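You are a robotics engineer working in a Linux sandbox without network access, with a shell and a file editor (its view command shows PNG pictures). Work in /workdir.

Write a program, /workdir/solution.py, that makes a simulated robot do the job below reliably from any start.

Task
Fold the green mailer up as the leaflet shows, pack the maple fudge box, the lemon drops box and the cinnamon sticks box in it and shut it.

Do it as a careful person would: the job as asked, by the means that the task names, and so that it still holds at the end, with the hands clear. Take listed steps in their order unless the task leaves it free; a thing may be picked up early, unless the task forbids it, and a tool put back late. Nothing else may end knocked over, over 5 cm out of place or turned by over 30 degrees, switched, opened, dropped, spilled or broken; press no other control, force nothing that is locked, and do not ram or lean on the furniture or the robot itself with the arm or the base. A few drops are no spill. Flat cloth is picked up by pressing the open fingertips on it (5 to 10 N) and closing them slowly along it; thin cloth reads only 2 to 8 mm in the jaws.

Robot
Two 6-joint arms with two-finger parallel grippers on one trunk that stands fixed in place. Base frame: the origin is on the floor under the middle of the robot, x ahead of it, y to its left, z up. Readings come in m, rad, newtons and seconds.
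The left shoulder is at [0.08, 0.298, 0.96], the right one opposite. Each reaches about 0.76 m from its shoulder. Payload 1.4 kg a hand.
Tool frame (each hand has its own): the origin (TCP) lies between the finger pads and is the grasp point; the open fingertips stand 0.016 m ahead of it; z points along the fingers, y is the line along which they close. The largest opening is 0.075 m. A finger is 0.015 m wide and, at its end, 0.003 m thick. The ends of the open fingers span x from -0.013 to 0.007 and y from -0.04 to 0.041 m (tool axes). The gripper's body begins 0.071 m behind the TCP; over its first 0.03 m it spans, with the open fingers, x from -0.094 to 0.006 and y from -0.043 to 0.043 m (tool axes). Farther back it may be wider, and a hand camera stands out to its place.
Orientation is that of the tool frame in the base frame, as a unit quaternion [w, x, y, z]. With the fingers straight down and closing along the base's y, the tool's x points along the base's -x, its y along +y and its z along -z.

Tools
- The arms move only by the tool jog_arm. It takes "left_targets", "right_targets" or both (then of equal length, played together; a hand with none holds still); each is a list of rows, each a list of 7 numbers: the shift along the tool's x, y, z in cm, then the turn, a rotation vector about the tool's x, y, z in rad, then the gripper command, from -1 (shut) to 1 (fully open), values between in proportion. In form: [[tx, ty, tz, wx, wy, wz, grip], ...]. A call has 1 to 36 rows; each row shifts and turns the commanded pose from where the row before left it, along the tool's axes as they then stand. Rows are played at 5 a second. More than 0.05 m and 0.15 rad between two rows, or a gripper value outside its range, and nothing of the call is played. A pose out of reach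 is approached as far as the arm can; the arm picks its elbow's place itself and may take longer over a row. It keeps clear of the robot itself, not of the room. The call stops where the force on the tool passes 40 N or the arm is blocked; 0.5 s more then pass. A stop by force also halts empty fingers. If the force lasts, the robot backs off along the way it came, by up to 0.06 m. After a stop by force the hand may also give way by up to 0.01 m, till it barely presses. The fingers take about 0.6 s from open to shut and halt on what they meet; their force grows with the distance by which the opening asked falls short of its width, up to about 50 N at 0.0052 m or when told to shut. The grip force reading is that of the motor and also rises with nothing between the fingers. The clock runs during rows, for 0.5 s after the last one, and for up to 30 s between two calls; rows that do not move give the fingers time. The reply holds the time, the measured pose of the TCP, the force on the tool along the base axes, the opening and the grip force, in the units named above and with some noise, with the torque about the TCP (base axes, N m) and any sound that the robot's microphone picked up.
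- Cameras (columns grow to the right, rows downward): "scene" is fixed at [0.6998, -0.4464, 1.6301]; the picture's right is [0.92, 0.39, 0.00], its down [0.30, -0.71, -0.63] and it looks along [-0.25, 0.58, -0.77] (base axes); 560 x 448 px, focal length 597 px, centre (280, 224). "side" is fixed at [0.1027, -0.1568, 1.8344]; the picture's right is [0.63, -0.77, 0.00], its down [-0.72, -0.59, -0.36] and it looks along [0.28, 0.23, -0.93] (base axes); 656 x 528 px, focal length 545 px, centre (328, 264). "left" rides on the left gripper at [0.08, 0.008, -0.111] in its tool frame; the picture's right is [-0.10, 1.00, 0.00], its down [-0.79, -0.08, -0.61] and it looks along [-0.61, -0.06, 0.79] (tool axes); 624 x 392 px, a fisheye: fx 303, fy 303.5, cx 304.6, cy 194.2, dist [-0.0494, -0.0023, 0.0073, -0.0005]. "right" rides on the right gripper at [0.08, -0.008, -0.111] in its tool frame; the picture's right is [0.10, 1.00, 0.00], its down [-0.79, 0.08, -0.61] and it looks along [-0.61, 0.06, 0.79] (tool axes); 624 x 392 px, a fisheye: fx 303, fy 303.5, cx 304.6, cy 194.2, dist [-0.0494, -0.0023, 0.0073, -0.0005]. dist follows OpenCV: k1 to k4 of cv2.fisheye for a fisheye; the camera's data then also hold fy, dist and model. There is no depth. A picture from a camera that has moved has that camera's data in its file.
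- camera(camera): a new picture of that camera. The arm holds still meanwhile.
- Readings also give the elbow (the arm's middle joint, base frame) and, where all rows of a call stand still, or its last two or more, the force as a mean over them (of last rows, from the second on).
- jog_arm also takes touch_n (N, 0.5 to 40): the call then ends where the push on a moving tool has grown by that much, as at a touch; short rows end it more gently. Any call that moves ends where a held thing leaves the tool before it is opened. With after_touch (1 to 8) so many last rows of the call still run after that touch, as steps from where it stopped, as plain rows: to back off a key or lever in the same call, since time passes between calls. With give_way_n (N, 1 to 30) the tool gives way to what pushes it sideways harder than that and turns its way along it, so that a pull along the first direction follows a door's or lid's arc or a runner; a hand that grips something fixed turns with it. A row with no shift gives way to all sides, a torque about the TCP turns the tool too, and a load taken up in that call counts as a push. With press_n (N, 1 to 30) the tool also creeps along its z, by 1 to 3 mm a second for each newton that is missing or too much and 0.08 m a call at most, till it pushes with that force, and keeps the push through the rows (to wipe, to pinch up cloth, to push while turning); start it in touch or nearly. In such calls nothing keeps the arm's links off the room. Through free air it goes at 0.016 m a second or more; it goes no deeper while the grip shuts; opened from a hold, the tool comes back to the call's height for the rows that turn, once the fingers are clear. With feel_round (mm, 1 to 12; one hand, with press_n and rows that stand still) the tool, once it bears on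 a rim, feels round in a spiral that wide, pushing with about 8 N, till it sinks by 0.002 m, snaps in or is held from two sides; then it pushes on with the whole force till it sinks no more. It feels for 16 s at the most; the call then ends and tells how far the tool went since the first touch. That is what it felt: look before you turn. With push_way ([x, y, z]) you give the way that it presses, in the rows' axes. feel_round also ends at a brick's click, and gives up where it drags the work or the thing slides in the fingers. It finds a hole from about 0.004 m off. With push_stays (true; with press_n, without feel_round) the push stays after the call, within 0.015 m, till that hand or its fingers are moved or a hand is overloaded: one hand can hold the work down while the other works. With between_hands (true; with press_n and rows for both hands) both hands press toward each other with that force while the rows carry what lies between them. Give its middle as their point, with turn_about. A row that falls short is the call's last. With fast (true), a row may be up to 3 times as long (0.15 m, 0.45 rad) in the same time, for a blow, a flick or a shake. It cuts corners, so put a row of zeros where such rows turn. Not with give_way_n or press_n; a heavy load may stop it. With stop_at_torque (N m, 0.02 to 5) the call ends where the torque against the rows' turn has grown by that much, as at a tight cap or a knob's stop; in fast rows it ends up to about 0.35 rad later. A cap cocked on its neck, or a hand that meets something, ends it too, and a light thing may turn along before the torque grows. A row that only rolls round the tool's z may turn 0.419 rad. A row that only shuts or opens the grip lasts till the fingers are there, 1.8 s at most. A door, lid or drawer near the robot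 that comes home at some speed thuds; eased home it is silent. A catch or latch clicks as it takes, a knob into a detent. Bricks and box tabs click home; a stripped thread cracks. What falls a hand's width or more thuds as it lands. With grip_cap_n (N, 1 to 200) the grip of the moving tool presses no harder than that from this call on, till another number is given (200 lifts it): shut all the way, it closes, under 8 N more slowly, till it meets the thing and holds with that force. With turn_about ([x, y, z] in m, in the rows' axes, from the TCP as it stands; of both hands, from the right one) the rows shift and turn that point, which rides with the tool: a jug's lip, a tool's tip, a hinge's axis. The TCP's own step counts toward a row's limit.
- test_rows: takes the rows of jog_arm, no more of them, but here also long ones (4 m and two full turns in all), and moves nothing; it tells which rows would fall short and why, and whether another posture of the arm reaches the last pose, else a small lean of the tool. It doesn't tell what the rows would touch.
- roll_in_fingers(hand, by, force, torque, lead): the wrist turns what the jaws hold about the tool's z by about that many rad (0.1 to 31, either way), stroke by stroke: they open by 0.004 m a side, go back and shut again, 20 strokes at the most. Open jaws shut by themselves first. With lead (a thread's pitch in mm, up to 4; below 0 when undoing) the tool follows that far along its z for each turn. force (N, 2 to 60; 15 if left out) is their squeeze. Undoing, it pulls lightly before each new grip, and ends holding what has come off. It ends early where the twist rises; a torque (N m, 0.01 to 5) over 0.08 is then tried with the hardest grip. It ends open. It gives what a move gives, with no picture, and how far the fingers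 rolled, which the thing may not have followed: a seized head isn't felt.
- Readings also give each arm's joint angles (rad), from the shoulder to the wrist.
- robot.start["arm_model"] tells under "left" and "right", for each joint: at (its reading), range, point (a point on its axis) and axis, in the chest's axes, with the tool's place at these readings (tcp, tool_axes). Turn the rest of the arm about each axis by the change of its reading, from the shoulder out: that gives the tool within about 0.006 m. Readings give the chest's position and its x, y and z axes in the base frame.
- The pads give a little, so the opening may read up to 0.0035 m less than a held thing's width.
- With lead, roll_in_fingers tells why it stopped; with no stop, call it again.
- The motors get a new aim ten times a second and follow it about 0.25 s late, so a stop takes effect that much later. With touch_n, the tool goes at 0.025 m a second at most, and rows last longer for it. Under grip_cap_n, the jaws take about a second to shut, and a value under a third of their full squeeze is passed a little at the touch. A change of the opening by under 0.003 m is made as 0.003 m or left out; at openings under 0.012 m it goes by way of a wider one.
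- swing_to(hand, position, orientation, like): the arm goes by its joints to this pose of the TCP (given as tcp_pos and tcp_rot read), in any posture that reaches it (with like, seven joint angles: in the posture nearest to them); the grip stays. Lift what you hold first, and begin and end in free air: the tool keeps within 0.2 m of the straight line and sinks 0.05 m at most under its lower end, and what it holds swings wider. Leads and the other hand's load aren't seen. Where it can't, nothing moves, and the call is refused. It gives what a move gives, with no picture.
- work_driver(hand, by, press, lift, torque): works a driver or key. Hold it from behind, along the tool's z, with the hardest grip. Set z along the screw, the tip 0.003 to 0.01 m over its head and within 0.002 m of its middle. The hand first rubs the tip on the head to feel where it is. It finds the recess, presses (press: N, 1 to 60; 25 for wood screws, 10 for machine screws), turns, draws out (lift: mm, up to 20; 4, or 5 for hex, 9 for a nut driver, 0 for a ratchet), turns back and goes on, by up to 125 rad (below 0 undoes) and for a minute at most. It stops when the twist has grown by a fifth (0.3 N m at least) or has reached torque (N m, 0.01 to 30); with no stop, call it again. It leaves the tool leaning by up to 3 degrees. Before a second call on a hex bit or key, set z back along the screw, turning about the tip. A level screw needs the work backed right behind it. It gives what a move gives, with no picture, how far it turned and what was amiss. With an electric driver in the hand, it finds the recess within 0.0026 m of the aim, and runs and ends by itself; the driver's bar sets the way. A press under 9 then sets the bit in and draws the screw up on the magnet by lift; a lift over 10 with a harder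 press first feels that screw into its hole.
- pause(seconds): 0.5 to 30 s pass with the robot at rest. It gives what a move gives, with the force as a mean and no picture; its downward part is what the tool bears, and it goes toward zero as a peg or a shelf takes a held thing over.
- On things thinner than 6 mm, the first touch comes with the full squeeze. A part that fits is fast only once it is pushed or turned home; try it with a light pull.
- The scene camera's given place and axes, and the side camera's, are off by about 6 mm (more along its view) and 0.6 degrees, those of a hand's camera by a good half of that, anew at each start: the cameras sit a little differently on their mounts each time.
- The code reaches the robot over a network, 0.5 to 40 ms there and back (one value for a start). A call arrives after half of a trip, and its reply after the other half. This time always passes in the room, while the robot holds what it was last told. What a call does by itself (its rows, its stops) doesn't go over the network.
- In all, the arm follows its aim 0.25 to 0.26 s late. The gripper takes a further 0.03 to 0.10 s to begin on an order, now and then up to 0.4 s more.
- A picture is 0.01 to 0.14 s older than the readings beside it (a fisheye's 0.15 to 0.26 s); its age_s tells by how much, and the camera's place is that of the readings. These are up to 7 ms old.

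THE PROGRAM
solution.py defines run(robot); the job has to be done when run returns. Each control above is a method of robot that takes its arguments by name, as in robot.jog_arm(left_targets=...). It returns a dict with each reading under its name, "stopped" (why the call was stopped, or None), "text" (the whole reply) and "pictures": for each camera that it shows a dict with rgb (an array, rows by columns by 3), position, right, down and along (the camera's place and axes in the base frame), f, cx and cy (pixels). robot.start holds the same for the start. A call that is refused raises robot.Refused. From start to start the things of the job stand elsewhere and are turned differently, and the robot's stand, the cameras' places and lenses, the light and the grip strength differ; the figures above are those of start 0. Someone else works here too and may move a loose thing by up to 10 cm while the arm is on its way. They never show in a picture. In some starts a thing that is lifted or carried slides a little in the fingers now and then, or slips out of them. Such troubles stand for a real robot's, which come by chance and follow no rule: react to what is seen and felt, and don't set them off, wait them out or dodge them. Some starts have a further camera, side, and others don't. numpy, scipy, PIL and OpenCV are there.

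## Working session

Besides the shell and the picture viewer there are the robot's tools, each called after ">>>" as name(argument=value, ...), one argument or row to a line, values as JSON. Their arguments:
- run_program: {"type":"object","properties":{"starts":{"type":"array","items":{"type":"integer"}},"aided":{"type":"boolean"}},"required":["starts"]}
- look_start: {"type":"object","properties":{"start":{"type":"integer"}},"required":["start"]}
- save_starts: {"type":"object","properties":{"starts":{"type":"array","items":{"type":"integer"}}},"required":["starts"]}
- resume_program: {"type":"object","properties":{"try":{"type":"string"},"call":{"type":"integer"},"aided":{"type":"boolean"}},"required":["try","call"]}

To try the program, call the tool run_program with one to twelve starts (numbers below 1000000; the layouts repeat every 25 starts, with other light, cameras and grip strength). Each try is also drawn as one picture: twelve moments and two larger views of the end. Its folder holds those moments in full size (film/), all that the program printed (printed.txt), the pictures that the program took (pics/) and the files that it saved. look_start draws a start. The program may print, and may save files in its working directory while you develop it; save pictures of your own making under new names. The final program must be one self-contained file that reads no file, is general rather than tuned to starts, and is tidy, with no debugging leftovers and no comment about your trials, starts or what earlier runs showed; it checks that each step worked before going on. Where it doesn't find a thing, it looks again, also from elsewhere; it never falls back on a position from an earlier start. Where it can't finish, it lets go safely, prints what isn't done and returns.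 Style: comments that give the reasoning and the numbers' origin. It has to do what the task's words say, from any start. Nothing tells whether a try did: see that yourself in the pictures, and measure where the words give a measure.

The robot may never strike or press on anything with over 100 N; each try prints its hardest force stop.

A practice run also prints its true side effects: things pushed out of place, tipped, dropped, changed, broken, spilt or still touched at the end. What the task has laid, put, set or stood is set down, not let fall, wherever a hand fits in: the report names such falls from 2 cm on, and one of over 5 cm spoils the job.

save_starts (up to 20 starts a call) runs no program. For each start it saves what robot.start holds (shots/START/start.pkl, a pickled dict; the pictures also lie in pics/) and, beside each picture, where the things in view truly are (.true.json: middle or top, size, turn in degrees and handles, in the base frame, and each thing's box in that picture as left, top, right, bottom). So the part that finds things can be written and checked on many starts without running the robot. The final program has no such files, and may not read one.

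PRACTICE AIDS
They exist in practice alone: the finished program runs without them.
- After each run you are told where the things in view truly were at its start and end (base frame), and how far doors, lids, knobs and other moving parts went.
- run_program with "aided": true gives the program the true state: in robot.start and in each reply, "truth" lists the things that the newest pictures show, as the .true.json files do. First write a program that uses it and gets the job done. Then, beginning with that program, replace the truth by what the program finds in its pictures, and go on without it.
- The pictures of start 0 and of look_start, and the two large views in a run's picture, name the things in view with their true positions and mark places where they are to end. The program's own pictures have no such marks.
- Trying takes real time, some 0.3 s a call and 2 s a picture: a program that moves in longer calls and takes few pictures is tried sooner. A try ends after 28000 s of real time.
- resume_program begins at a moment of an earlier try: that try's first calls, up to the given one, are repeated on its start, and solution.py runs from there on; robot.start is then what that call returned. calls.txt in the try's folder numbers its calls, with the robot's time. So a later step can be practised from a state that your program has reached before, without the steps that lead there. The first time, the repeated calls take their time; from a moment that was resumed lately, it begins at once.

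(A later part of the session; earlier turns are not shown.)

View /workdir/runs/081_start113/film.png

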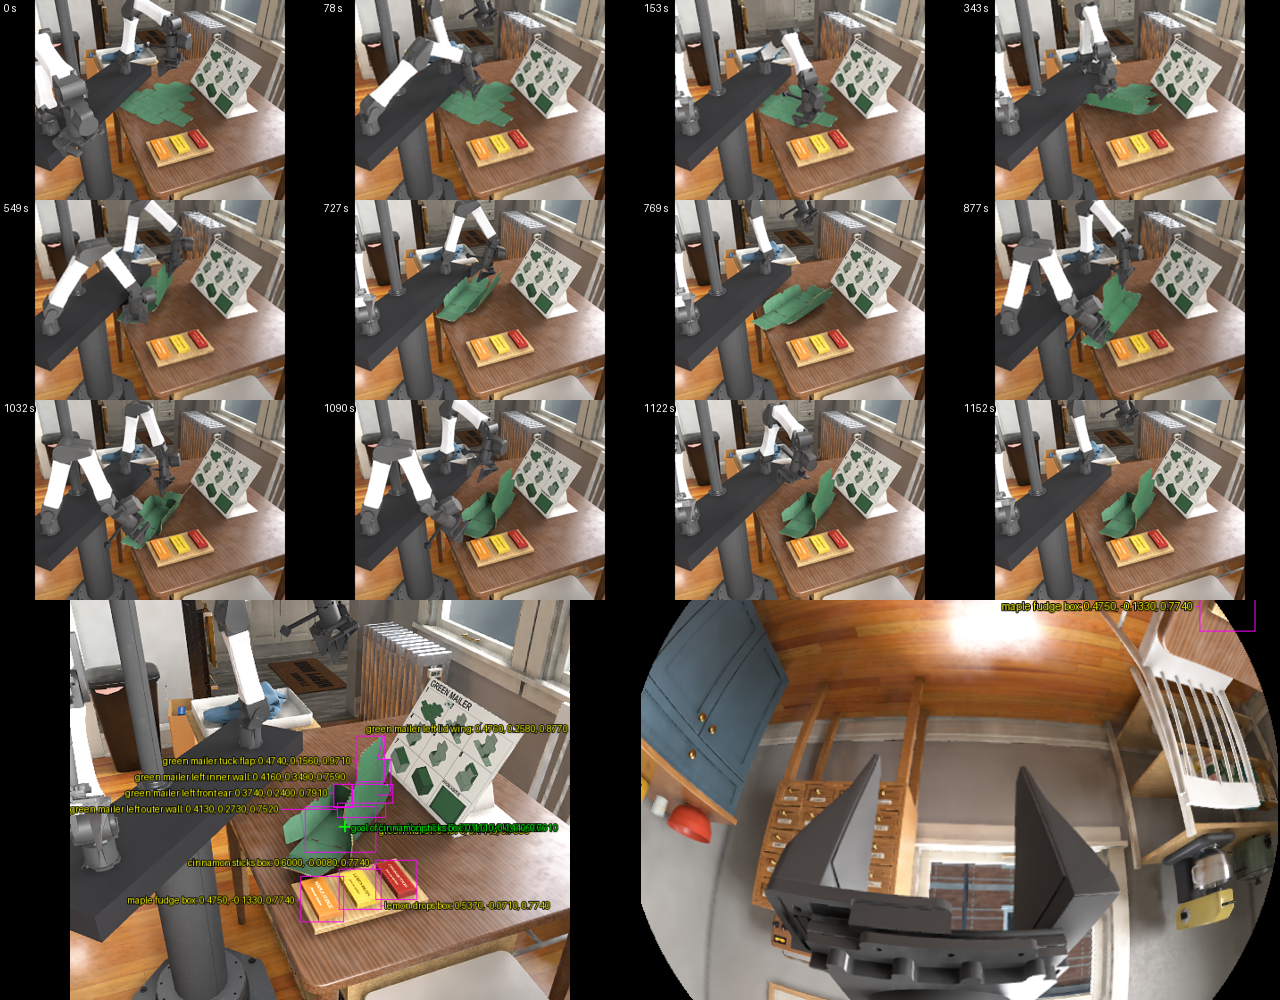

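View /workdir/runs/081_start116/film.png

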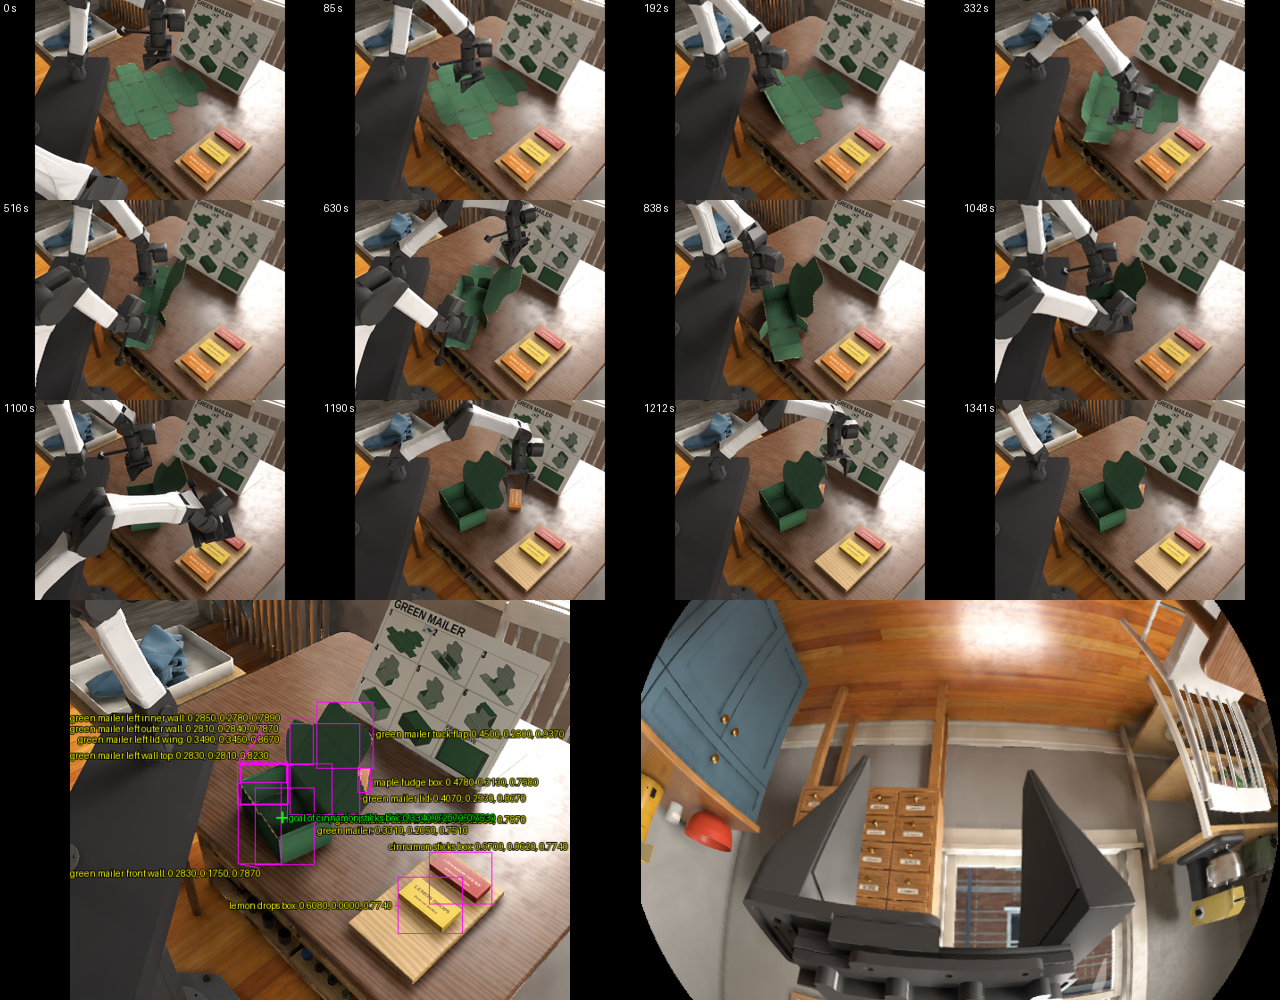

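```bash
cd /workdir && cat src/l_watch.py src/i_pack.py
```

```text
# ------------------------------------------------------------------ looking
FIXED = ('scene', 'side')
# High postures from which the hands' cameras sweep the table: azimuth and wrist pitch of the left arm.
LOOK_ROUND = [((0.5, 1.3), (-0.4, 1.3)), ((1.1, 1.1), (0.05, 0.9))]


class Watcher(Worker):
    """Keeps track of where things are."""

    def __init__(self, robot):
        super().__init__(robot)
        self.boxes, self.missed = [Box(name) for name in BOXES], False

    def look_round(self, postures):
        views = []
        for hand, s in zip(HANDS, (1, -1)):
            self.park(other(hand))
            for azimuth, pitch in postures:
                self.travel(hand, np.r_[s * azimuth, PARK[hand][1:3], pitch, 0, 0])
                views += self.views([hand])
            self.park(hand)
        return self.views(FIXED) + views

    def adopt(self, views, reach, yaws):
        """Searches each view for the mailer, and fits them one by one, the clearest first. Gives those that fit."""
        finds = [find_mailer([view], self.mailer, reach, yaws) for view in views]
        order, fitting = np.argsort([-score for score, _ in finds]), []
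        for k, value, size in zip((0, 1, 5), finds[order[0]][1], (0.02, 0.02, 0.1)):
            self.eyes.reset(k, value, size)
        for k in order:
            fit = self.eyes.fit([views[k]])
            if fit.matches and fit.found.sum() > 40 + 3 * fit.surprise:    # a mere corner of the blank must not change much
                self.eyes.accept(fit.state, fit.spread)
                fitting.append(views[k])
        for view in views:
            view.place(self.eyes.state)
        return fitting

    def survey(self):
        """Finds the blank, the leaflet, the boxes on their board and the table's edge."""
        views = []
        self.eyes.reset(0, 0.4, 0.4)    # the middle of what the arms can reach
        for postures in LOOK_ROUND:
            views += self.look_round(postures)
            if len(self.adopt(views, 0.45, np.arange(-180, 180, 8) * DEG)) < 2:
                continue
            mailer = self.mailer
            seen, leaflet = find_leaflet(views, mailer)
            _, near = max((find_box(views, box, mailer.place, 0.55, [ON_BOARD]) for box in self.boxes[1:]), key=lambda found: found[0])
            _, board = find_board(views, near)
            finds = [find_box(views, box, board, 0.16, [ON_BOARD]) for box in self.boxes]
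            print('survey', round(seen, 2), [round(f[0], 2) for f in finds])    #D
            if min(seen, *(score for score, _ in finds)) > 0.6:
                break
        else:
            raise Failed('the mailer, its leaflet or a box is not to be seen')
        half = np.array([*BOARD[:2], 0]) / 2 + [0.003, 0.003, 0]
        self.room.blocks.update(leaflet=leaflet_block(leaflet), board=(np.r_[board[:2], TABLE], axes_of(board), -half - 0.1 * Z, half + BOARD[2] * Z))
        for box, (_, place) in zip(self.boxes, finds):
            self.put(box, place)
        # the board lies square to the table, and the leaflet faces the front edge
        self.room.set_edges(find_table_edges(views, mailer, board[2] + np.pi * round((leaflet[2] - board[2]) / np.pi)))
        self.room.cleared = mailer.place

    def stack_top(self, box):
        return TABLE + CARD + BOX_HEIGHT * sum(b.packed for b in self.boxes if b is not box)

    def put(self, box, place):
        """Notes where a box is, which also tells what it lies on."""
        middle, (origin, axes, low, high) = np.r_[place[:2], TABLE + 0.001], self.room.blocks['board']
        box.packed = box_gap(middle, -TRAY * [0.6, 0.6, 0], TRAY * [0.6, 0.6, 1], self.mailer.origin, self.mailer.axes) < 0
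        box.place, box.bottom = place, self.stack_top(box) if box.packed else ON_BOARD if box_gap(middle, low, high, origin, axes) < 0 else TABLE
        self.room.blocks[box.name] = box.block()
        if box.packed:
            del self.room.blocks[box.name]

    def calibrate(self):
        """Close views of the flat blank tell each camera's seat on its hand, and how far the joints are from their readings."""
        for hand in HANDS:
            seated = False
            for x, y, spare in ((0, 60, False), (0, 130, True), (0, 0, True), (-110, -60, False), (110, -60, False)):
                if not (seated and spare) and self.view_from([hand], self.mailer.at(x, y, 0), [0.2, 0.23], *(() if x else (-0.1, 0.015))):
                    views = self.views([hand])
                    seated = seated or self.eyes.fit_fingers(views[0])
                    if spare and not seated:    # the far views may have misled the filter
                        self.eyes.forget(hand)
                        seated = self.eyes.fit_fingers(views[0])
                    if not self.check(views):
                        self.inspect(hand, {})
            print('fingers', hand, seated)    #D
            self.park(hand)

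    def check(self, views):
        """Corrects the arms and the mailer by pictures, if they show it about where it should be."""
        self.eyes.loosen(0.0007, 0.2)
        return self.believe(self.eyes.fit(views))

    def believe(self, fit):
        if fit.matches:
            self.eyes.accept(fit.state, fit.spread)
        return fit.matches

    def aim(self, stroke):
        """Has a look from where the hand is, and aims its stroke anew. Gives the hand's view."""
        views = self.views([stroke.hand])
        seen = self.check(views)
        if not seen:
            views += self.views(FIXED)
            seen = self.check(views) or self.believe(self.find_again(views, {}))
        self.missed = not seen and not self.missed    # missed twice, with better views in between: it is this view that is poor
        if self.missed or np.abs((self.mailer.place - stroke.place) / [0.015, 0.015, 0.08]).max() > 1:
            raise Moved('the mailer is not where it was')
        stroke.place = self.mailer.place
        return views[0]

    def take(self, stroke):
        self.begin(stroke)
        self.aim(stroke)

    def judge(self, views, result):
        """The best fit among the shapes between the last known one and that which a stroke should have left."""
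        before, fits = {name: self.mailer.angle(name) for name in result}, []
        shut = result.get('lid', 0) > 88    # from above, the lid's last degrees hardly show; but a shut lid lies on its stop
        if shut:
            before['lid'] = min(before['lid'], 35)
        span = max([abs(result[name] - before[name]) for name in result], default=0)
        for share in np.linspace(1, 0, 1 + int(np.ceil(span / 22))):
            guess = self.eyes.fork()
            for name in result:
                exact = name.startswith('top') or name == 'lid' and shut and share == 1
                size = 0.5 if exact else np.clip(abs(result[name] - before[name]) / 2, 4, 10)
                guess.expect({name: before[name] + share * (result[name] - before[name])}, size)
            guess.rest(self.holder)
            fits.append(guess.fit(views))
            fits[-1].score += (5 + 20 * shut) * (share == 1)    # most strokes do what they should
            if not shut and fits[0].matches and all(map(fits[0].sure_of, list(result)[:1])):
                break
        return max(fits, key=lambda fit: fit.score)

    def inspect(self, hand, result):
        """Sees how the mailer stands after a stroke: first from where the hand is, then from better places."""
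        self.eyes.stir(result)
        known, main, best = self.eyes, list(result)[:1], None
        for k, aim in enumerate((None, 0.2, 0.45, 0.05)):
            if best:
                self.eyes = known.fork()    # the arm goes round the likeliest shape
                self.eyes.state[MAILER] = best.state[MAILER] if best.matches else self.mailer.bent(result).state
                target = np.mean([self.mailer.on(name, *1000 * PANELS[name].middle) for name in (*main, *main, 'floor')], 0)
                try:
                    hand = self.view_from(self.free_hands(), target, [0.25, 0.3], aim, 0.01) or hand
                finally:
                    self.eyes = known
            if not (best and best.matches):
                fixed = self.views(FIXED)
            views = fixed + self.views([hand])
            best = self.judge(views, result)
            if not best.matches:
                best = max(best, self.find_again(views, result), key=lambda fit: fit.score)
            if not best.matches and not result:
                best = self.eyes.askew().fit(views)
            self.judged(k, best, main)    #D
            if best.matches and (k > 1 or all(map(best.sure_of, main))):
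                return self.eyes.accept(best.state, best.spread)
        raise Failed('the mailer is not to be recognised')

    def find_again(self, views, result):
        """Searches as far round the mailer's last place as someone may have moved it."""
        known, fits = self.eyes, []
        for shape in (known.mailer, known.mailer.bent(result))[:1 + bool(result)]:
            for view in views:
                view.place(known.state)
            self.eyes = known.fork()
            self.eyes.moved_to(find_mailer(views, shape, 0.15, shape.yaw + np.arange(-48, 49, 6) * DEG)[1])
            fits.append(self.judge(views, result))
            self.eyes = known
        return max(fits, key=lambda fit: fit.score)

    def locate(self, box):
        """Looks for a box where it should be, then as far round as it may have been moved, then all over the table."""
        for reach in (0.03, 0.15, 0.5):
            if reach > 0.2:
                views = self.look_round(LOOK_ROUND[0])
            else:
                hand = self.view_from(HANDS, np.r_[box.place[:2], box.bottom], [0.25 + reach / 2, 0.3 + reach / 2], 0.2, 0.02)
                views = self.views([hand, *FIXED])
            score, place = find_box(views, box, box.place, reach, [box.bottom] if reach < 0.1 else [TABLE, ON_BOARD, self.stack_top(box)], self.room)
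            print('   locate', box.name, reach, round(score, 2))    #D
            if score > 0.5:
                break
        else:
            raise Failed(f'the {box.name} box is not to be seen')
        self.put(box, place)

    def aim_at(self, box, stroke):
        """Has a look from above a box, and aims the stroke anew."""
        views = self.views([stroke.hand, *FIXED])
        score, place = find_box(views, box, box.place, 0.11, [box.bottom], self.room)
        score, place = fit_box(views[0], box, place if score > 0.55 else box.place)
        place[2] += np.pi * round((stroke.place[2] - place[2]) / np.pi)
        self.aimed(box, score, place)    #D
        seen = score > 0.15 and np.linalg.norm((place - stroke.place) / [0.028, 0.028, 0.3]) < 1
        self.missed = not seen and not self.missed
        if self.missed:
            raise Moved('it is not where it was')
        if seen:
            box.place = stroke.place = place


# ----------------------------------------------------------------- packing
# The three boxes, in the task's order: length, width and hue (degrees), as the pictures show them. They only fit as a stack.
BOXES = {'maple fudge': (0.115, 0.052, 47), 'lemon drops': (0.100, 0.054, 80), 'cinnamon sticks': (0.108, 0.045, 7)}
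BOX_HEIGHT = 0.016
STACK_AT = np.array([0, -0.002, 0])    # a little to the front, so that the hand clears the lid
GRIP_HEIGHT = 0.006    # of the fingertips over a box's underside; any lower, and the hand meets the mailer's walls
FAR_GRIP = 42    # mm from a box's middle; the whole finger is then still on the shortest box
TABLE_FRICTION, DRAG_PRESS = 0.45, 7    # card on the table, measured by dragging; a lighter press (N) is lost in the joints' friction


def box_grips():
    """Grips across a box's width, as orientations, tool points (the middle of its underside) and costs."""
    options, along = family(Y, range(-60, 61, 5), [0]), np.array([0, -12, 12, -22, 22, -32, 32, -FAR_GRIP, FAR_GRIP]) / 1000
    options, along = np.repeat(options, len(along), 0), np.tile(along, len(options))
    lowest = finger_points(0 * options[:, 0], options, 0)[..., 2].min(-1)
    tcp = along[:, None] * X + (GRIP_HEIGHT - lowest)[:, None] * Z
    return options, -np.einsum('nji,nj->ni', options, tcp), 0.1 * np.abs(along) + 0.00004 * from_upright(options)


GRIPS = box_grips()


class Box:
    def __init__(self, name):
        self.name, (self.length, self.width, self.hue) = name, BOXES[name]
        self.place, self.bottom, self.packed = None, None, False
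        self.half = np.array([self.length, self.width, 0]) / 2
        self.points = np.array([self.half * [x, y, 0] + z * Z for x in (-1, -0.5, 0, 0.5, 1) for y in (-1, 1) for z in (0, BOX_HEIGHT)])

    def block(self):
        return np.r_[self.place[:2], self.bottom], axes_of(self.place), -self.half, self.half + BOX_HEIGHT * Z


def set_job(bottom):
    """Taking a box from a level top, or putting it there."""
    low = Step(bottom * Z, FULL_OPEN, None, ('table',))
    return Job([low.but(point=low.point + 0.05 * Z), low], *GRIPS)


def stack_job(m, box, level):
    low = Step(STACK_AT + (TABLE + CARD + level * BOX_HEIGHT) * Z, box.width + 0.006 + 0.004 * level, m, ('front', 'back', 'floor', 'table'))
    return Job([low.but(point=STACK_AT + (TABLE + 0.095) * Z), low.but(point=STACK_AT + (TABLE + 0.06) * Z), low], *GRIPS)


def plan_freeing(room, mailer, box):
    """A box that no grip can get at may be drawn clear under pressing fingertips: gives that stroke and the shifts along its way."""
    around, options = room.with_mailer(mailer).without(box.name), family(X, range(-30, 31, 10), [0])
    top = Step((box.bottom + BOX_HEIGHT) * Z, 0.04, None, force=-DRAG_PRESS * Z)
    press = Job([top.but(point=top.point + 0.06 * Z, force=0 * Z), top], options, SHUT_TIP + lowest_corner(options), 0.00005 * from_upright(options))
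    shifts = 0.015 * np.array(list(itertools.product(range(-5, 6), range(-5, 6), [0])))
    ways = box.place + shifts[:, None] * np.linspace(0, 1, 9)[:, None]
    gap = (around.without('board') if box.bottom > TABLE else around).gap(to_room(ways[..., None, :], box.points + box.bottom * Z)).min(-1)
    origin, axes, _, high = room.blocks['board']
    middles = ways[:, -1] * [1, 1, 0] + TABLE * Z
    borne = (high - np.abs((middles - origin) @ axes))[:, :2].min(1) if box.bottom > TABLE else room.inland(middles)
    rank = np.max([set_job(box.bottom).rank(around, hand, ways[:, -1]).max(1) for hand in HANDS], 0)
    gain = rank + np.minimum(gap[:, -1], 0.028) - 0.1 * np.linalg.norm(shifts, axis=1)    # the open jaws reach 0.022 m beyond a box
    stay = len(shifts) // 2
    good = (gain > gain[stay] + 0.005) & (gap.min(1) > min(gap[stay, 0] - 0.001, 0.005)) & (borne > min(0.03, borne[stay] - 0.001))
    for way in ways[good][np.argsort(-gain[good])]:
        for hand in HANDS:
            score = press.rank(around, hand, way).min(0)
            if score.max() > -1:
                return Stroke(press, hand, score.argmax(), score.max(), box.place), way - box.place
    return None


def grip_stroke(job, hand, grip, score, place):
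    return Stroke(job, hand, np.flatnonzero(job.kept == grip)[0], score, place)


class Transfer:
    """A box's way into the mailer: in one grip if that suits both ends, else by a spot on the table where such a grip can take it again."""

    def __init__(self, mailer, box, level):
        self.box, self.ends = box, np.array([box.place, box.place + np.pi * Z])
        self.fetch, self.stack, self.table = set_job(box.bottom), stack_job(mailer.placed(), box, level), set_job(TABLE)

    def price(self, room, mailer):
        """Ranks the grips at both ends, and gives what speaks against this place of the mailer."""
        self.around = room.with_mailer(mailer).without(self.box.name)
        self.fetching = {hand: offered_ranks(self.fetch, self.around, hand, self.ends) for hand in HANDS}
        self.stacking = {hand: offered_ranks(self.stack, room.without(self.box.name), hand, mailer.place) for hand in HANDS}
        self.direct = max((both.max(), hand, *np.unravel_index(both.argmax(), both.shape))
                          for hand in HANDS for both in [np.minimum(self.fetching[hand], self.stacking[hand])])
        fetch, stack = (max(ranks.max() for ranks in by_hand.values()) for by_hand in (self.fetching, self.stacking))
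        return ROOMY - max(self.direct[0], min(fetch, stack) - 0.006 if stack > 0 else -1)

    def by_table(self):
        """The nearest spot that one grip can bring the box to, and from which another can take it into the mailer."""
        enough = min(0.001, max(ranks.max() for ranks in self.fetching.values()) - 0.002)
        for spot in self.around.free_spots(self.box):
            if min(np.linalg.norm(spot[:2] - base[:2]) for base in BASE.values()) > 0.5:    # the reach of an upright hand
                continue
            both = np.array([spot, spot + np.pi * Z])
            there = {hand: offered_ranks(self.table, self.around, hand, both) for hand in HANDS}
            if max(np.minimum(there[hand], self.stacking[hand]).max() for hand in HANDS) < 0:
                continue
            for hand in HANDS:
                scores = np.minimum(self.fetching[hand][:, None], there[hand])
                if scores.max() > enough:
                    end, way, grip = np.unravel_index(scores.argmax(), scores.shape)
                    return (grip_stroke(self.fetch, hand, grip, scores.max(), self.ends[end]),
                            grip_stroke(self.table, hand, grip, scores.max(), both[way]))
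        return None

    def plan(self, room, mailer):
        """The strokes that take the box and put it down, in the mailer or on the way there."""
        if self.price(room, mailer) > 1:
            return None
        score, hand, end, grip = self.direct
        direct = score > -1 and (grip_stroke(self.fetch, hand, grip, score, self.ends[end]), grip_stroke(self.stack, hand, grip, score, mailer.place))
        return direct if score > -0.002 else self.by_table() or direct
```

View /workdir/runs/081_start117/film.png

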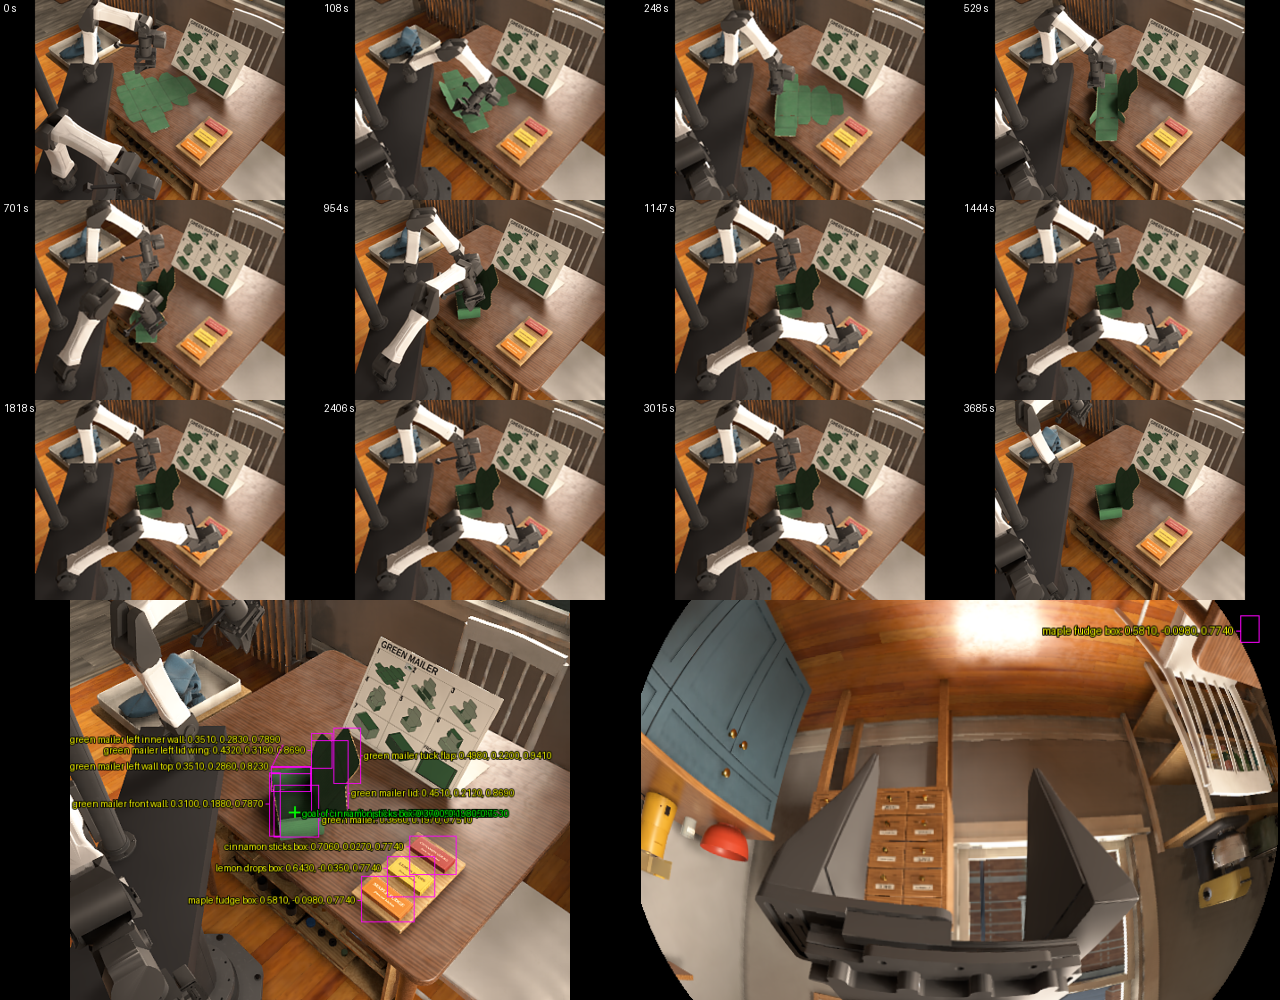

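View /workdir/runs/081_start120/film.png

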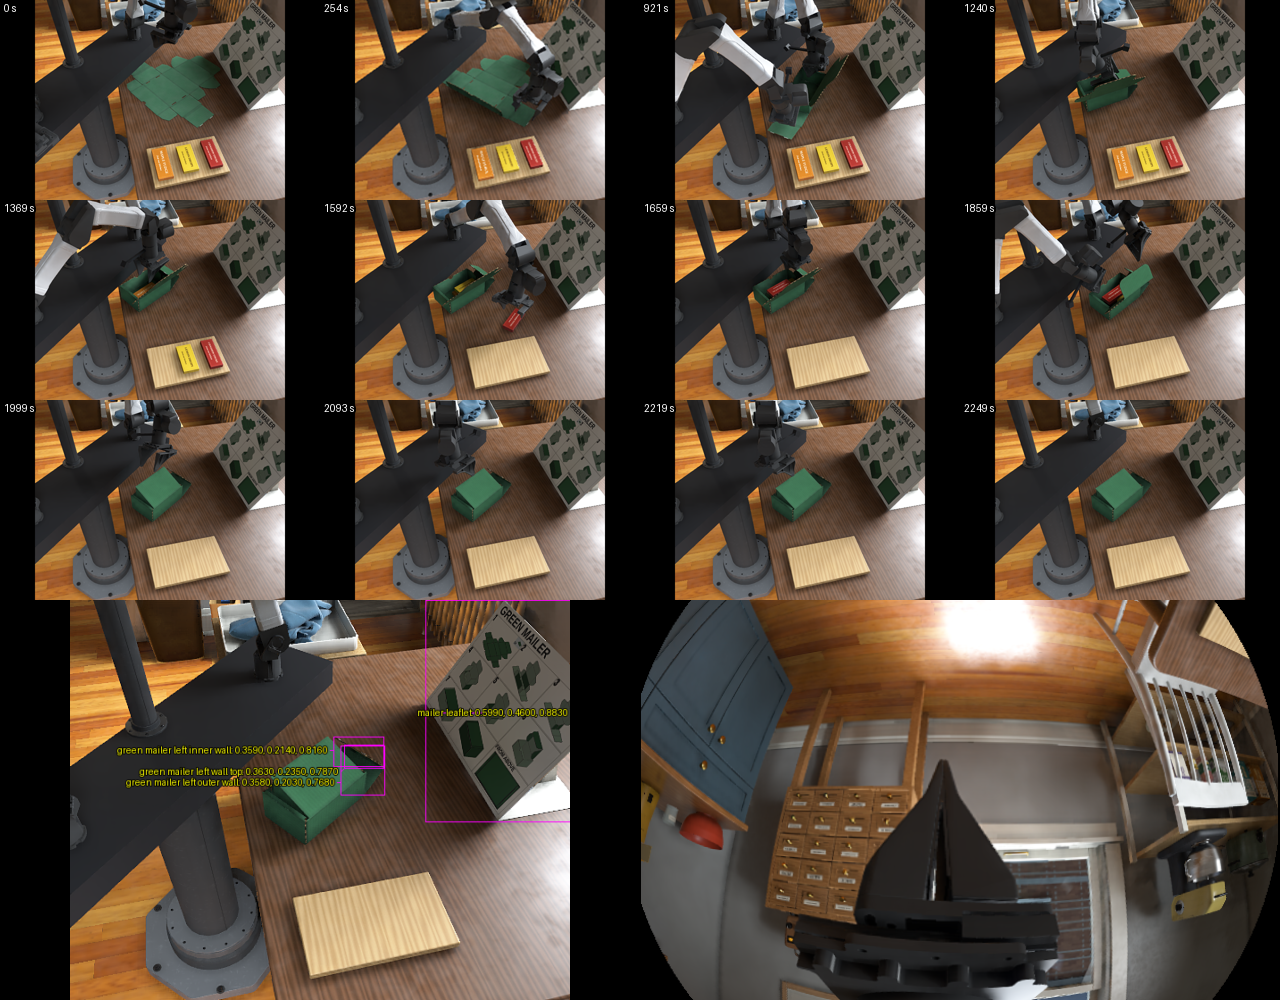

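```bash
cd /workdir && sed -n 1,174p src/e_plan.py; grep -n "click" src/*.py | grep -v m_hands; ls -d runs/07[5-9]_start* | awk -F start '{printf "%s:%d(L%d) ", substr($1,7,2),$2,$2%25}'
```

```text
# ---------------------------------------------------------------- planning
# The trunk's plate, the two arm mounts and the mast: test_rows refuses poses within about
# 0.02 m of these boxes. The plate itself, as the pictures show it, is thicker; flat card fits under it.
TRUNK = [((-0.1, -0.42, 0.81), (0.148, 0.42, 0.85)), ((0.01, 0.255, 0.85), (0.105, 0.345, 1.0)),
         ((0.01, -0.345, 0.85), (0.105, -0.255, 1.0)), ((-0.1, -0.05, 0.85), (0.04, 0.05, 1.8))]
PLATE = (-0.1, -0.44, 0.788), (0.152, 0.44, 0.862)
ROOMY = 0.012    # more spare room than this is no better
DARING = 0.0035    # the part of each margin that may be given up where nothing fits otherwise
TILT = 0.14    # rad; carried by its front wall with the right side up by this, the blank clears the boxes on their board


def finger_gap(local, opening):
    """Distance from points in tool axes to the nearer finger, below zero inside it."""
    depth = TIP - local[..., 2]
    out = np.abs(local[..., 1]) - opening / 2
    thick, back = (np.interp(depth, FIN[:, 0] / 1000, FIN[:, k] / 1000) for k in (1, 2))
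    return np.max([-depth, depth - 0.085, local[..., 0] - 0.006, 0.72 * (back - local[..., 0]), -out, 0.95 * (out - thick)], 0)


def hand_room(p, R, opening, mailer, touch=()):
    """Spare room (m) between tool poses and the mailer or the table; what is meant to be touched counts as roomy."""
    centres, tips = p[:, None] + HAND_BALLS[:, :3] @ np.swapaxes(R, -1, -2), finger_points(p, R, opening)
    spare = [(centres[..., 2] - HAND_BALLS[:, 3]).min(-1) - TABLE - 0.004,
             tips[..., 2].min(-1) - TABLE + 0.014 * ('table' in touch)]
    rail = p[:, None] + RAIL_POINTS @ np.swapaxes(R, -1, -2)
    spare.append(rail[..., 2].min(-1) - TABLE - 0.002)
    if mailer is not None:
        spare += [(mailer.gap(centres, PANELS) - HAND_BALLS[:, 3]).min(-1) - 0.002, mailer.gap(rail, PANELS).min(-1)]
        rims = mailer.rims()
        rims = rims[np.all((rims > rail.min((0, 1)) - 0.02) & (rims < rail.max((0, 1)) + 0.02), 1)]
        spare.append(box_gap((rims - p[:, None]) @ R, *RAIL).min(-1, initial=1))
        for names, grace in (([n for n in PANELS if n not in touch], 0), ([n for n in PANELS if n in touch], 0.014)):
            if names:
                rims = mailer.rims(names)
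                rims = rims[np.all((rims > tips.min((0, 1)) - 0.02) & (rims < tips.max((0, 1)) + 0.02), 1)]
                spare.append(mailer.gap(tips, names).min(-1) + grace)
                spare.append(finger_gap((rims - p[:, None]) @ R, opening).min(-1, initial=1) + grace)
    return np.min(spare, 0)


class Room:
    """Everything but the mailer that an arm has to keep clear of."""

    def __init__(self, heed, daring=0.0):
        self.heed, self.daring = heed, daring    # heed is called now and then during long searches
        self.blocks = {}    # things on the table: origin, axes, low corner, high corner
        self.edges = []    # of the table: a point, and the way onto the table
        self.cleared = None    # where the flat blank lay at first: nothing else stands there

    def set_edges(self, edges):
        """Beside the table, there may be things that are somewhat higher than its top."""
        self.edges = edges
        for side, (point, way) in zip(SIDES, edges[1:]):
            self.blocks[side] = point - 0.025 * way, np.c_[way, np.cross(Z, way), Z], np.array([-0.5, -1, -0.5]), np.array([0, 1, 0.065])

    def with_mailer(self, mailer):
        """The room with the folded-up tray and each panel of its lid as further blocks, as wide as a far-reaching hand strays."""
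        room = copy.copy(self)
        room.blocks = {**self.blocks, 'tray': (mailer.origin, mailer.axes, -TRAY * [1, 1, 0], TRAY)}
        for name in SUBTREE['lid']:
            (R, t), corners = mailer.frames[name], PANELS[name].corners
            room.blocks[name] = t, R, corners.min(0) - 0.013, corners.max(0) + 0.013
        return room

    def bare(self):
        """The room with nothing but the robot in it."""
        return Room(self.heed, self.daring)

    def without(self, name):
        room = copy.copy(self)
        room.blocks = {key: block for key, block in self.blocks.items() if key != name}
        return room

    def free_spots(self, box):
        """Places on the table where a box can be put aside, the nearest to it first."""
        grid = np.array(list(itertools.product(np.arange(-0.21, 0.22, 0.03), np.arange(-0.12, 0.28, 0.03), [0])))
        spots = np.array([[x, y, yaw * DEG] for x, y, _ in to_room(self.cleared, grid) for yaw in range(-90, 90, 30)])
        points = to_room(spots[:, None], box.points + TABLE * Z)
        spots = spots[(self.gap(points).min(1) > 0.03) & (self.inland(points).min(1) > 0.02)]
        return spots[np.argsort(np.linalg.norm(spots[:, :2] - box.place[:2], axis=1), kind='stable')]

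    def gap(self, points, guard=0.0, steep=1.0):
        self.heed()
        gaps = [box_gap(points, low, high) - guard for low, high in TRUNK] + [box_gap(points, *PLATE, steep=steep)]
        gaps += [box_gap(points, low, high, origin, axes, steep) for origin, axes, low, high in self.blocks.values()]
        return np.min(gaps, 0)

    def least_gap(self, places, points, steep=1.0):
        """The least gap of some points of the mailer at each place; a tenth of them tell where all are needed."""
        gap = self.gap(to_room(places[:, None], points[::10]), 0, steep).min(-1, initial=1)
        near = (gap > -0.02) & (gap < 0.06)
        gap[near] = self.gap(to_room(places[near, None], points), 0, steep).min(-1, initial=1)
        return gap

    def inland(self, points):
        """How far points lie from the table's edges."""
        return np.min([(points - point) @ way for point, way in self.edges] + [np.ones(points.shape[:-1])], 0)

    def fits(self, mailer, places, tilted=False):
        """The mailer's gap to everything else at each place, or less where its floor is near the table's edge.

        Heights count fourfold: card that slides a little too low over a thing sweeps it along all the way."""
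        rims = mailer.placed().rims()[::2]
        rims[:, 2] += tilted * np.maximum(0, (rims - [-0.2, -0.057, 0]) @ [TILT, -TILT / 2, 0])    # the left strip and the lid still drag
        return np.minimum(self.least_gap(places, rims, 4), 0.008 + self.inland(to_room(places[:, None], PANELS['floor'].corners)).min(-1))

    def clearance(self, hand, q, opening, rest=None, mailer=None, place=np.zeros(3), guard=0.018, table=TABLE):
        """Spare room (m) of each joint vector. The mailer counts for the links only: hand_room has the hand.

        A joint's room counts as it would on a lever of 0.12 m; 0.03 rad of it are kept for the readings' errors."""
        p, R, _, _ = forward(hand, q)
        centres, radii = arm_balls(hand, q)
        tips = hand_corners(p, R, opening)
        points, size = np.concatenate([centres, tips], -2), np.r_[radii + 0.004, np.zeros(tips.shape[-2])]
        gap = self.gap(points, guard - self.daring) - size
        gap[..., len(radii) - 2:len(radii)] = 1    # the upper arm stands on its mount
        spare = [0.12 * (joint_room(q) - 0.03), (centres[..., 2] - radii).min(-1) - table - 0.004, gap.min(-1)]
        if rest is not None:
            gaps = cdist(points.reshape(-1, 3), rest[0]) - rest[1]
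            spare.append((gaps.min(-1).reshape(gap.shape) - size).min(-1) - 0.018 + self.daring)
        if mailer is not None:
            links = slice(len(HAND_BALLS), None)
            local = (centres[:, links] - (place * [1, 1, 0])[..., None, :]) @ axes_of(place)
            spare.append((mailer.gap(local, PANELS) - radii[links]).min(-1) - 0.006)
        return np.min(spare, 0) + self.daring


def arm_bulk(hand, q, opening):
    """An arm as an obstacle for the other one."""
    centres, radii = arm_balls(hand, q)
    p, R, _, _ = forward(hand, q)
    fins = np.array([[x, s * (opening * 500 + y), z] for s in (1, -1)
                     for x, y, z in ((-2, 2, 8), (-6, 4, -10), (-8, 6, -30), (-30, 6, -30), (-8, 10, -55), (-45, 10, -55), (-80, 10, -60))])
    return np.vstack([centres, p + fins @ R.T / 1000]), np.r_[radii, [0.008, 0.012, 0.015, 0.015, 0.018, 0.018, 0.018] * 2]


def apart(a, b):
    """The gap between two sets of balls."""
    return (cdist(a[0], b[0]) - a[1][:, None] - b[1]).min()


def spread(along, most, rolls=24, step=10):
    """Tool orientations whose fingers point within so many degrees of a direction."""
    first = tool_axes(along, np.cross(along, [0.6, 0.48, 0.64]))
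    out = []
    for lean in np.arange(0, most + 1, step) * DEG:
        for way in np.linspace(0, 2 * np.pi, max(1, round(2 * np.pi * np.sin(lean) / (step * DEG))), endpoint=False):
            out.append(first @ turn(lean * np.array([np.cos(way), np.sin(way), 0])))
    spins = np.array([turn(2 * np.pi * k / rolls * Z) for k in range(rolls)])
    return (np.array(out)[:, None] @ spins).reshape(-1, 3, 3)


def family(close, leans, tilts, along=-Z):
    """Orientations that close along a direction, either way round: leant about it, then tilted toward it."""
    side = unit(np.cross(close, along))
    return np.array([turn(side * tilt * DEG) @ turn(close * lean * DEG) @ tool_axes(along, way * close)
                     for way in (1, -1) for lean in leans for tilt in tilts])


def axes_of(place):
    c, s = np.cos(place[..., 2, None]), np.sin(place[..., 2, None])
    return np.stack([c * X + s * Y, c * Y - s * X, Z + 0 * c], -1)


def to_room(place, p, R=None):
    """From the frame of something that stands at x, y and yaw to the base frame."""
    place = np.asarray(place, float)
    axes = axes_of(place)
    p = (axes @ p[..., None])[..., 0] + place * [1, 1, 0]
    return p if R is None else (p, axes @ R)


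src/b_move.py:109:        self.robot, self.reply, self.clicks, self.stopped = robot, robot.start, 0, None
src/b_move.py:118:        self.clicks += str(self.reply.get('heard')).count('click')
src/n_job.py:70:        loose, moved, self.clicks = False, False, 0
75:79(L4) 76:60(L10) 76:62(L12) 76:75(L0) 76:78(L3) 76:83(L8) 76:90(L15) 76:92(L17) 76:95(L20) 76:96(L21) 76:97(L22) 76:98(L23) 76:99(L24) 77:60(L10) 77:62(L12) 77:67(L17) 77:77(L2) 77:79(L4) 77:83(L8) 77:84(L9) 77:86(L11) 77:88(L13) 77:94(L19) 77:96(L21) 77:97(L22) 78:100(L0) 78:101(L1) 78:102(L2) 78:103(L3) 78:104(L4) 78:105(L5) 78:106(L6) 78:107(L7) 78:108(L8) 78:109(L9) 78:110(L10) 78:111(L11) 79:102(L2) 79:104(L4) 79:109(L9) 79:124(L24) 79:127(L2) 79:132(L7) 79:139(L14) 79:140(L15) 79:141(L16) 79:143(L18) 79:145(L20) 79:148(L23) 
```

```bash
cd /workdir; ls; wc -l src/*; cat lib.py
```

```text
T.pkl
a.txt
b.txt
cam.py
chk.py
e1.py
e2.py
e3.py
ed.py
endst.py
feas.py
final_081.py
held.pkl
jt58.pkl
lat.sh
leaf.pkl
lib.py
lint.py
looks.pkl
mk.sh
mkf.py
mkt.sh
nn.sh
o1.txt
o2.txt
off.py
old
p1.py
p2.py
pics
pp.py
runs
sheet.py
shots
slerp.py
solution.py
src
src_062
src_065
src_066
src_070
src_071
src_073
src_076
src_077
src_077t
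src_078
src_079
src_080
src_old1
start0
t1.py
t10.py
t11.py
t12.py
t13.py
t14.py
t15.py
t16.py
t17.py
t18.py
t19.py
t2.py
t20.py
t21.py
t22.py
t23.py
t24.py
t25.py
t26.py
t27.py
t28.py
t29.py
t3.py
t30.py
t31.py
t32.py
t33.py
t34.py
t35.py
t36.py
t37.py
t38.py
t39.py
t4.py
t40.py
t41.py
t42.py
t43.py
t44.py
t45.py
t46.py
t47.py
t48.py
t49.py
t5.py
t50.py
t51.py
t52.py
t53.py
t54.py
t55.py
t56.py
t57.py
t58.py
t59.py
t6.out
t6.py
t60.py
t61.py
t62.py
t63.py
t64.py
t65.py
t66.py
t67.py
t6a.txt
t6b.out
t6b.txt
t7.py
t70.py
t71.py
t72.py
t73.py
t74.py
t75.py
t76.py
t8.py
t80.py
t81.py
t82.py
t83.py
t84.py
t9.py
top.py
tt.py
v
x_aid.py
x_aid2.py
x_f.py
x_p.py
x_run.py
x_t.py
   122 src/a_arm.py
   180 src/b_move.py
    53 src/c_shape.py
   122 src/d_mailer.py
   145 src/dbg.py
   371 src/e_plan.py
   431 src/f_see.py
   149 src/f_things.py
   131 src/g_act.py
   216 src/h_jobs.py
     9 src/head.txt
   115 src/i_pack.py
    95 src/j_shut.py
   209 src/k_folds.py
   208 src/l_watch.py
   422 src/m_hands.py
   183 src/n_job.py
  3161 total
import glob as _g
for _f in sorted(_g.glob('/workdir/src/[a-w]_*.py'))+['/workdir/src/dbg.py']: exec(compile(open(_f).read(),_f,'exec'))
from tt import truth,start
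from sheet import load,sheet,rdir
def overlay(view,M,k=2):
    im=cv2.resize(view.data['rgb'],None,fx=k,fy=k,interpolation=cv2.INTER_CUBIC); e=Edges(view,M)
    o,fd=e.find(view,np.full(len(e.far),3.0))
    for u,f,g in zip(e.pixels,e.kind,fd): cv2.circle(im,(int((u[0]+.5)*k),int((u[1]+.5)*k)),2 if g else 3,[(255,0,255),(255,255,0),(0,255,255)][f] if g else (255,0,0),-1)
    return im
_JI=Job.__init__
def _ji(self,steps,options,tips,*a,**k):
    self.all=(options,np.broadcast_to(tips,(len(options),3))); _JI(self,steps,options,tips,*a,**k)
Job.__init__=_ji
def why(job,n=3):
    O,T=job.all; S=np.array([hand_room(*s.pose(O,T),s.opening,s.mailer,s.touch) for s in job.steps]); print('best per step',(S.max(1)*1000).round(0))
    for k in np.argsort(-S.min(0))[:n]:
        print(' z',O[k][:,2].round(2),'x',O[k][:,0].round(2),(S[:,k]*1000).round(0))
        s=job.steps[S[:,k].argmin()]; p,R=s.pose(O[k],T[k]); c=p+HAND_BALLS[:,:3]@R.T; f=finger_points(p,R,s.opening)
        out={}
        for nme in PANELS:
            a=(s.mailer.gap(c,[nme])-HAND_BALLS[:,3]); b=min(s.mailer.gap(f,[nme]).min(),finger_gap((s.mailer.rims([nme])-p)@R,s.opening).min())
            if a.min()<0.008: out[nme+' ball%d'%a.argmin()]=round(a.min()*1000)
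            if b<0.004: out[nme]=round(b*1000)
        print('   ',out,'table',round((f[:,2].min()-TABLE)*1000),round(((c[:,2]-HAND_BALLS[:,3]).min()-TABLE)*1000))
def reach(job,r,hand,P,n=2,rest=None):
    "per step: joint room (rad) and clearance (mm) of the best options"
    Q=np.array([inverse(hand,*to_room(P,p,R)) for p,R in job.poses]); J=joint_room(Q)
    C=np.array([r.clearance(hand,q,s.opening,rest,s.mailer,P) for q,s in zip(Q,job.steps)])
    for k in np.argsort(-C.min(0))[:n]:
        i=C[:,k].argmin(); print(hand,'z',job.options[k][:,2].round(2),'x',job.options[k][:,0].round(2),(C[:,k]*1000).round(0),'q',Q[i,k].round(2))
print=_print

def fromck(run,name):
    d=pickle.load(open(f'{rdir(run)}/ck_{name}.pkl','rb')); w=Packer.__new__(Packer); w.arms={}
    for h,x in d['arms'].items(): a=Arm.__new__(Arm); a.__dict__.update(x); w.arms[h]=a
    w.eyes=Tracker(w.arms); w.eyes.__dict__.update(d['eyes']); w.room=Room(lambda:None); w.room.__dict__.update(d['room']); w.__dict__.update(d['w'])
    w.boxes=[]
    for x in d['boxes']: b=Box(x['name']); b.__dict__.update(x); w.boxes.append(b)
    w.holder=d['holder'] and loadS(d['holder']); w.truth=d['truth']; shim(w); return w
```

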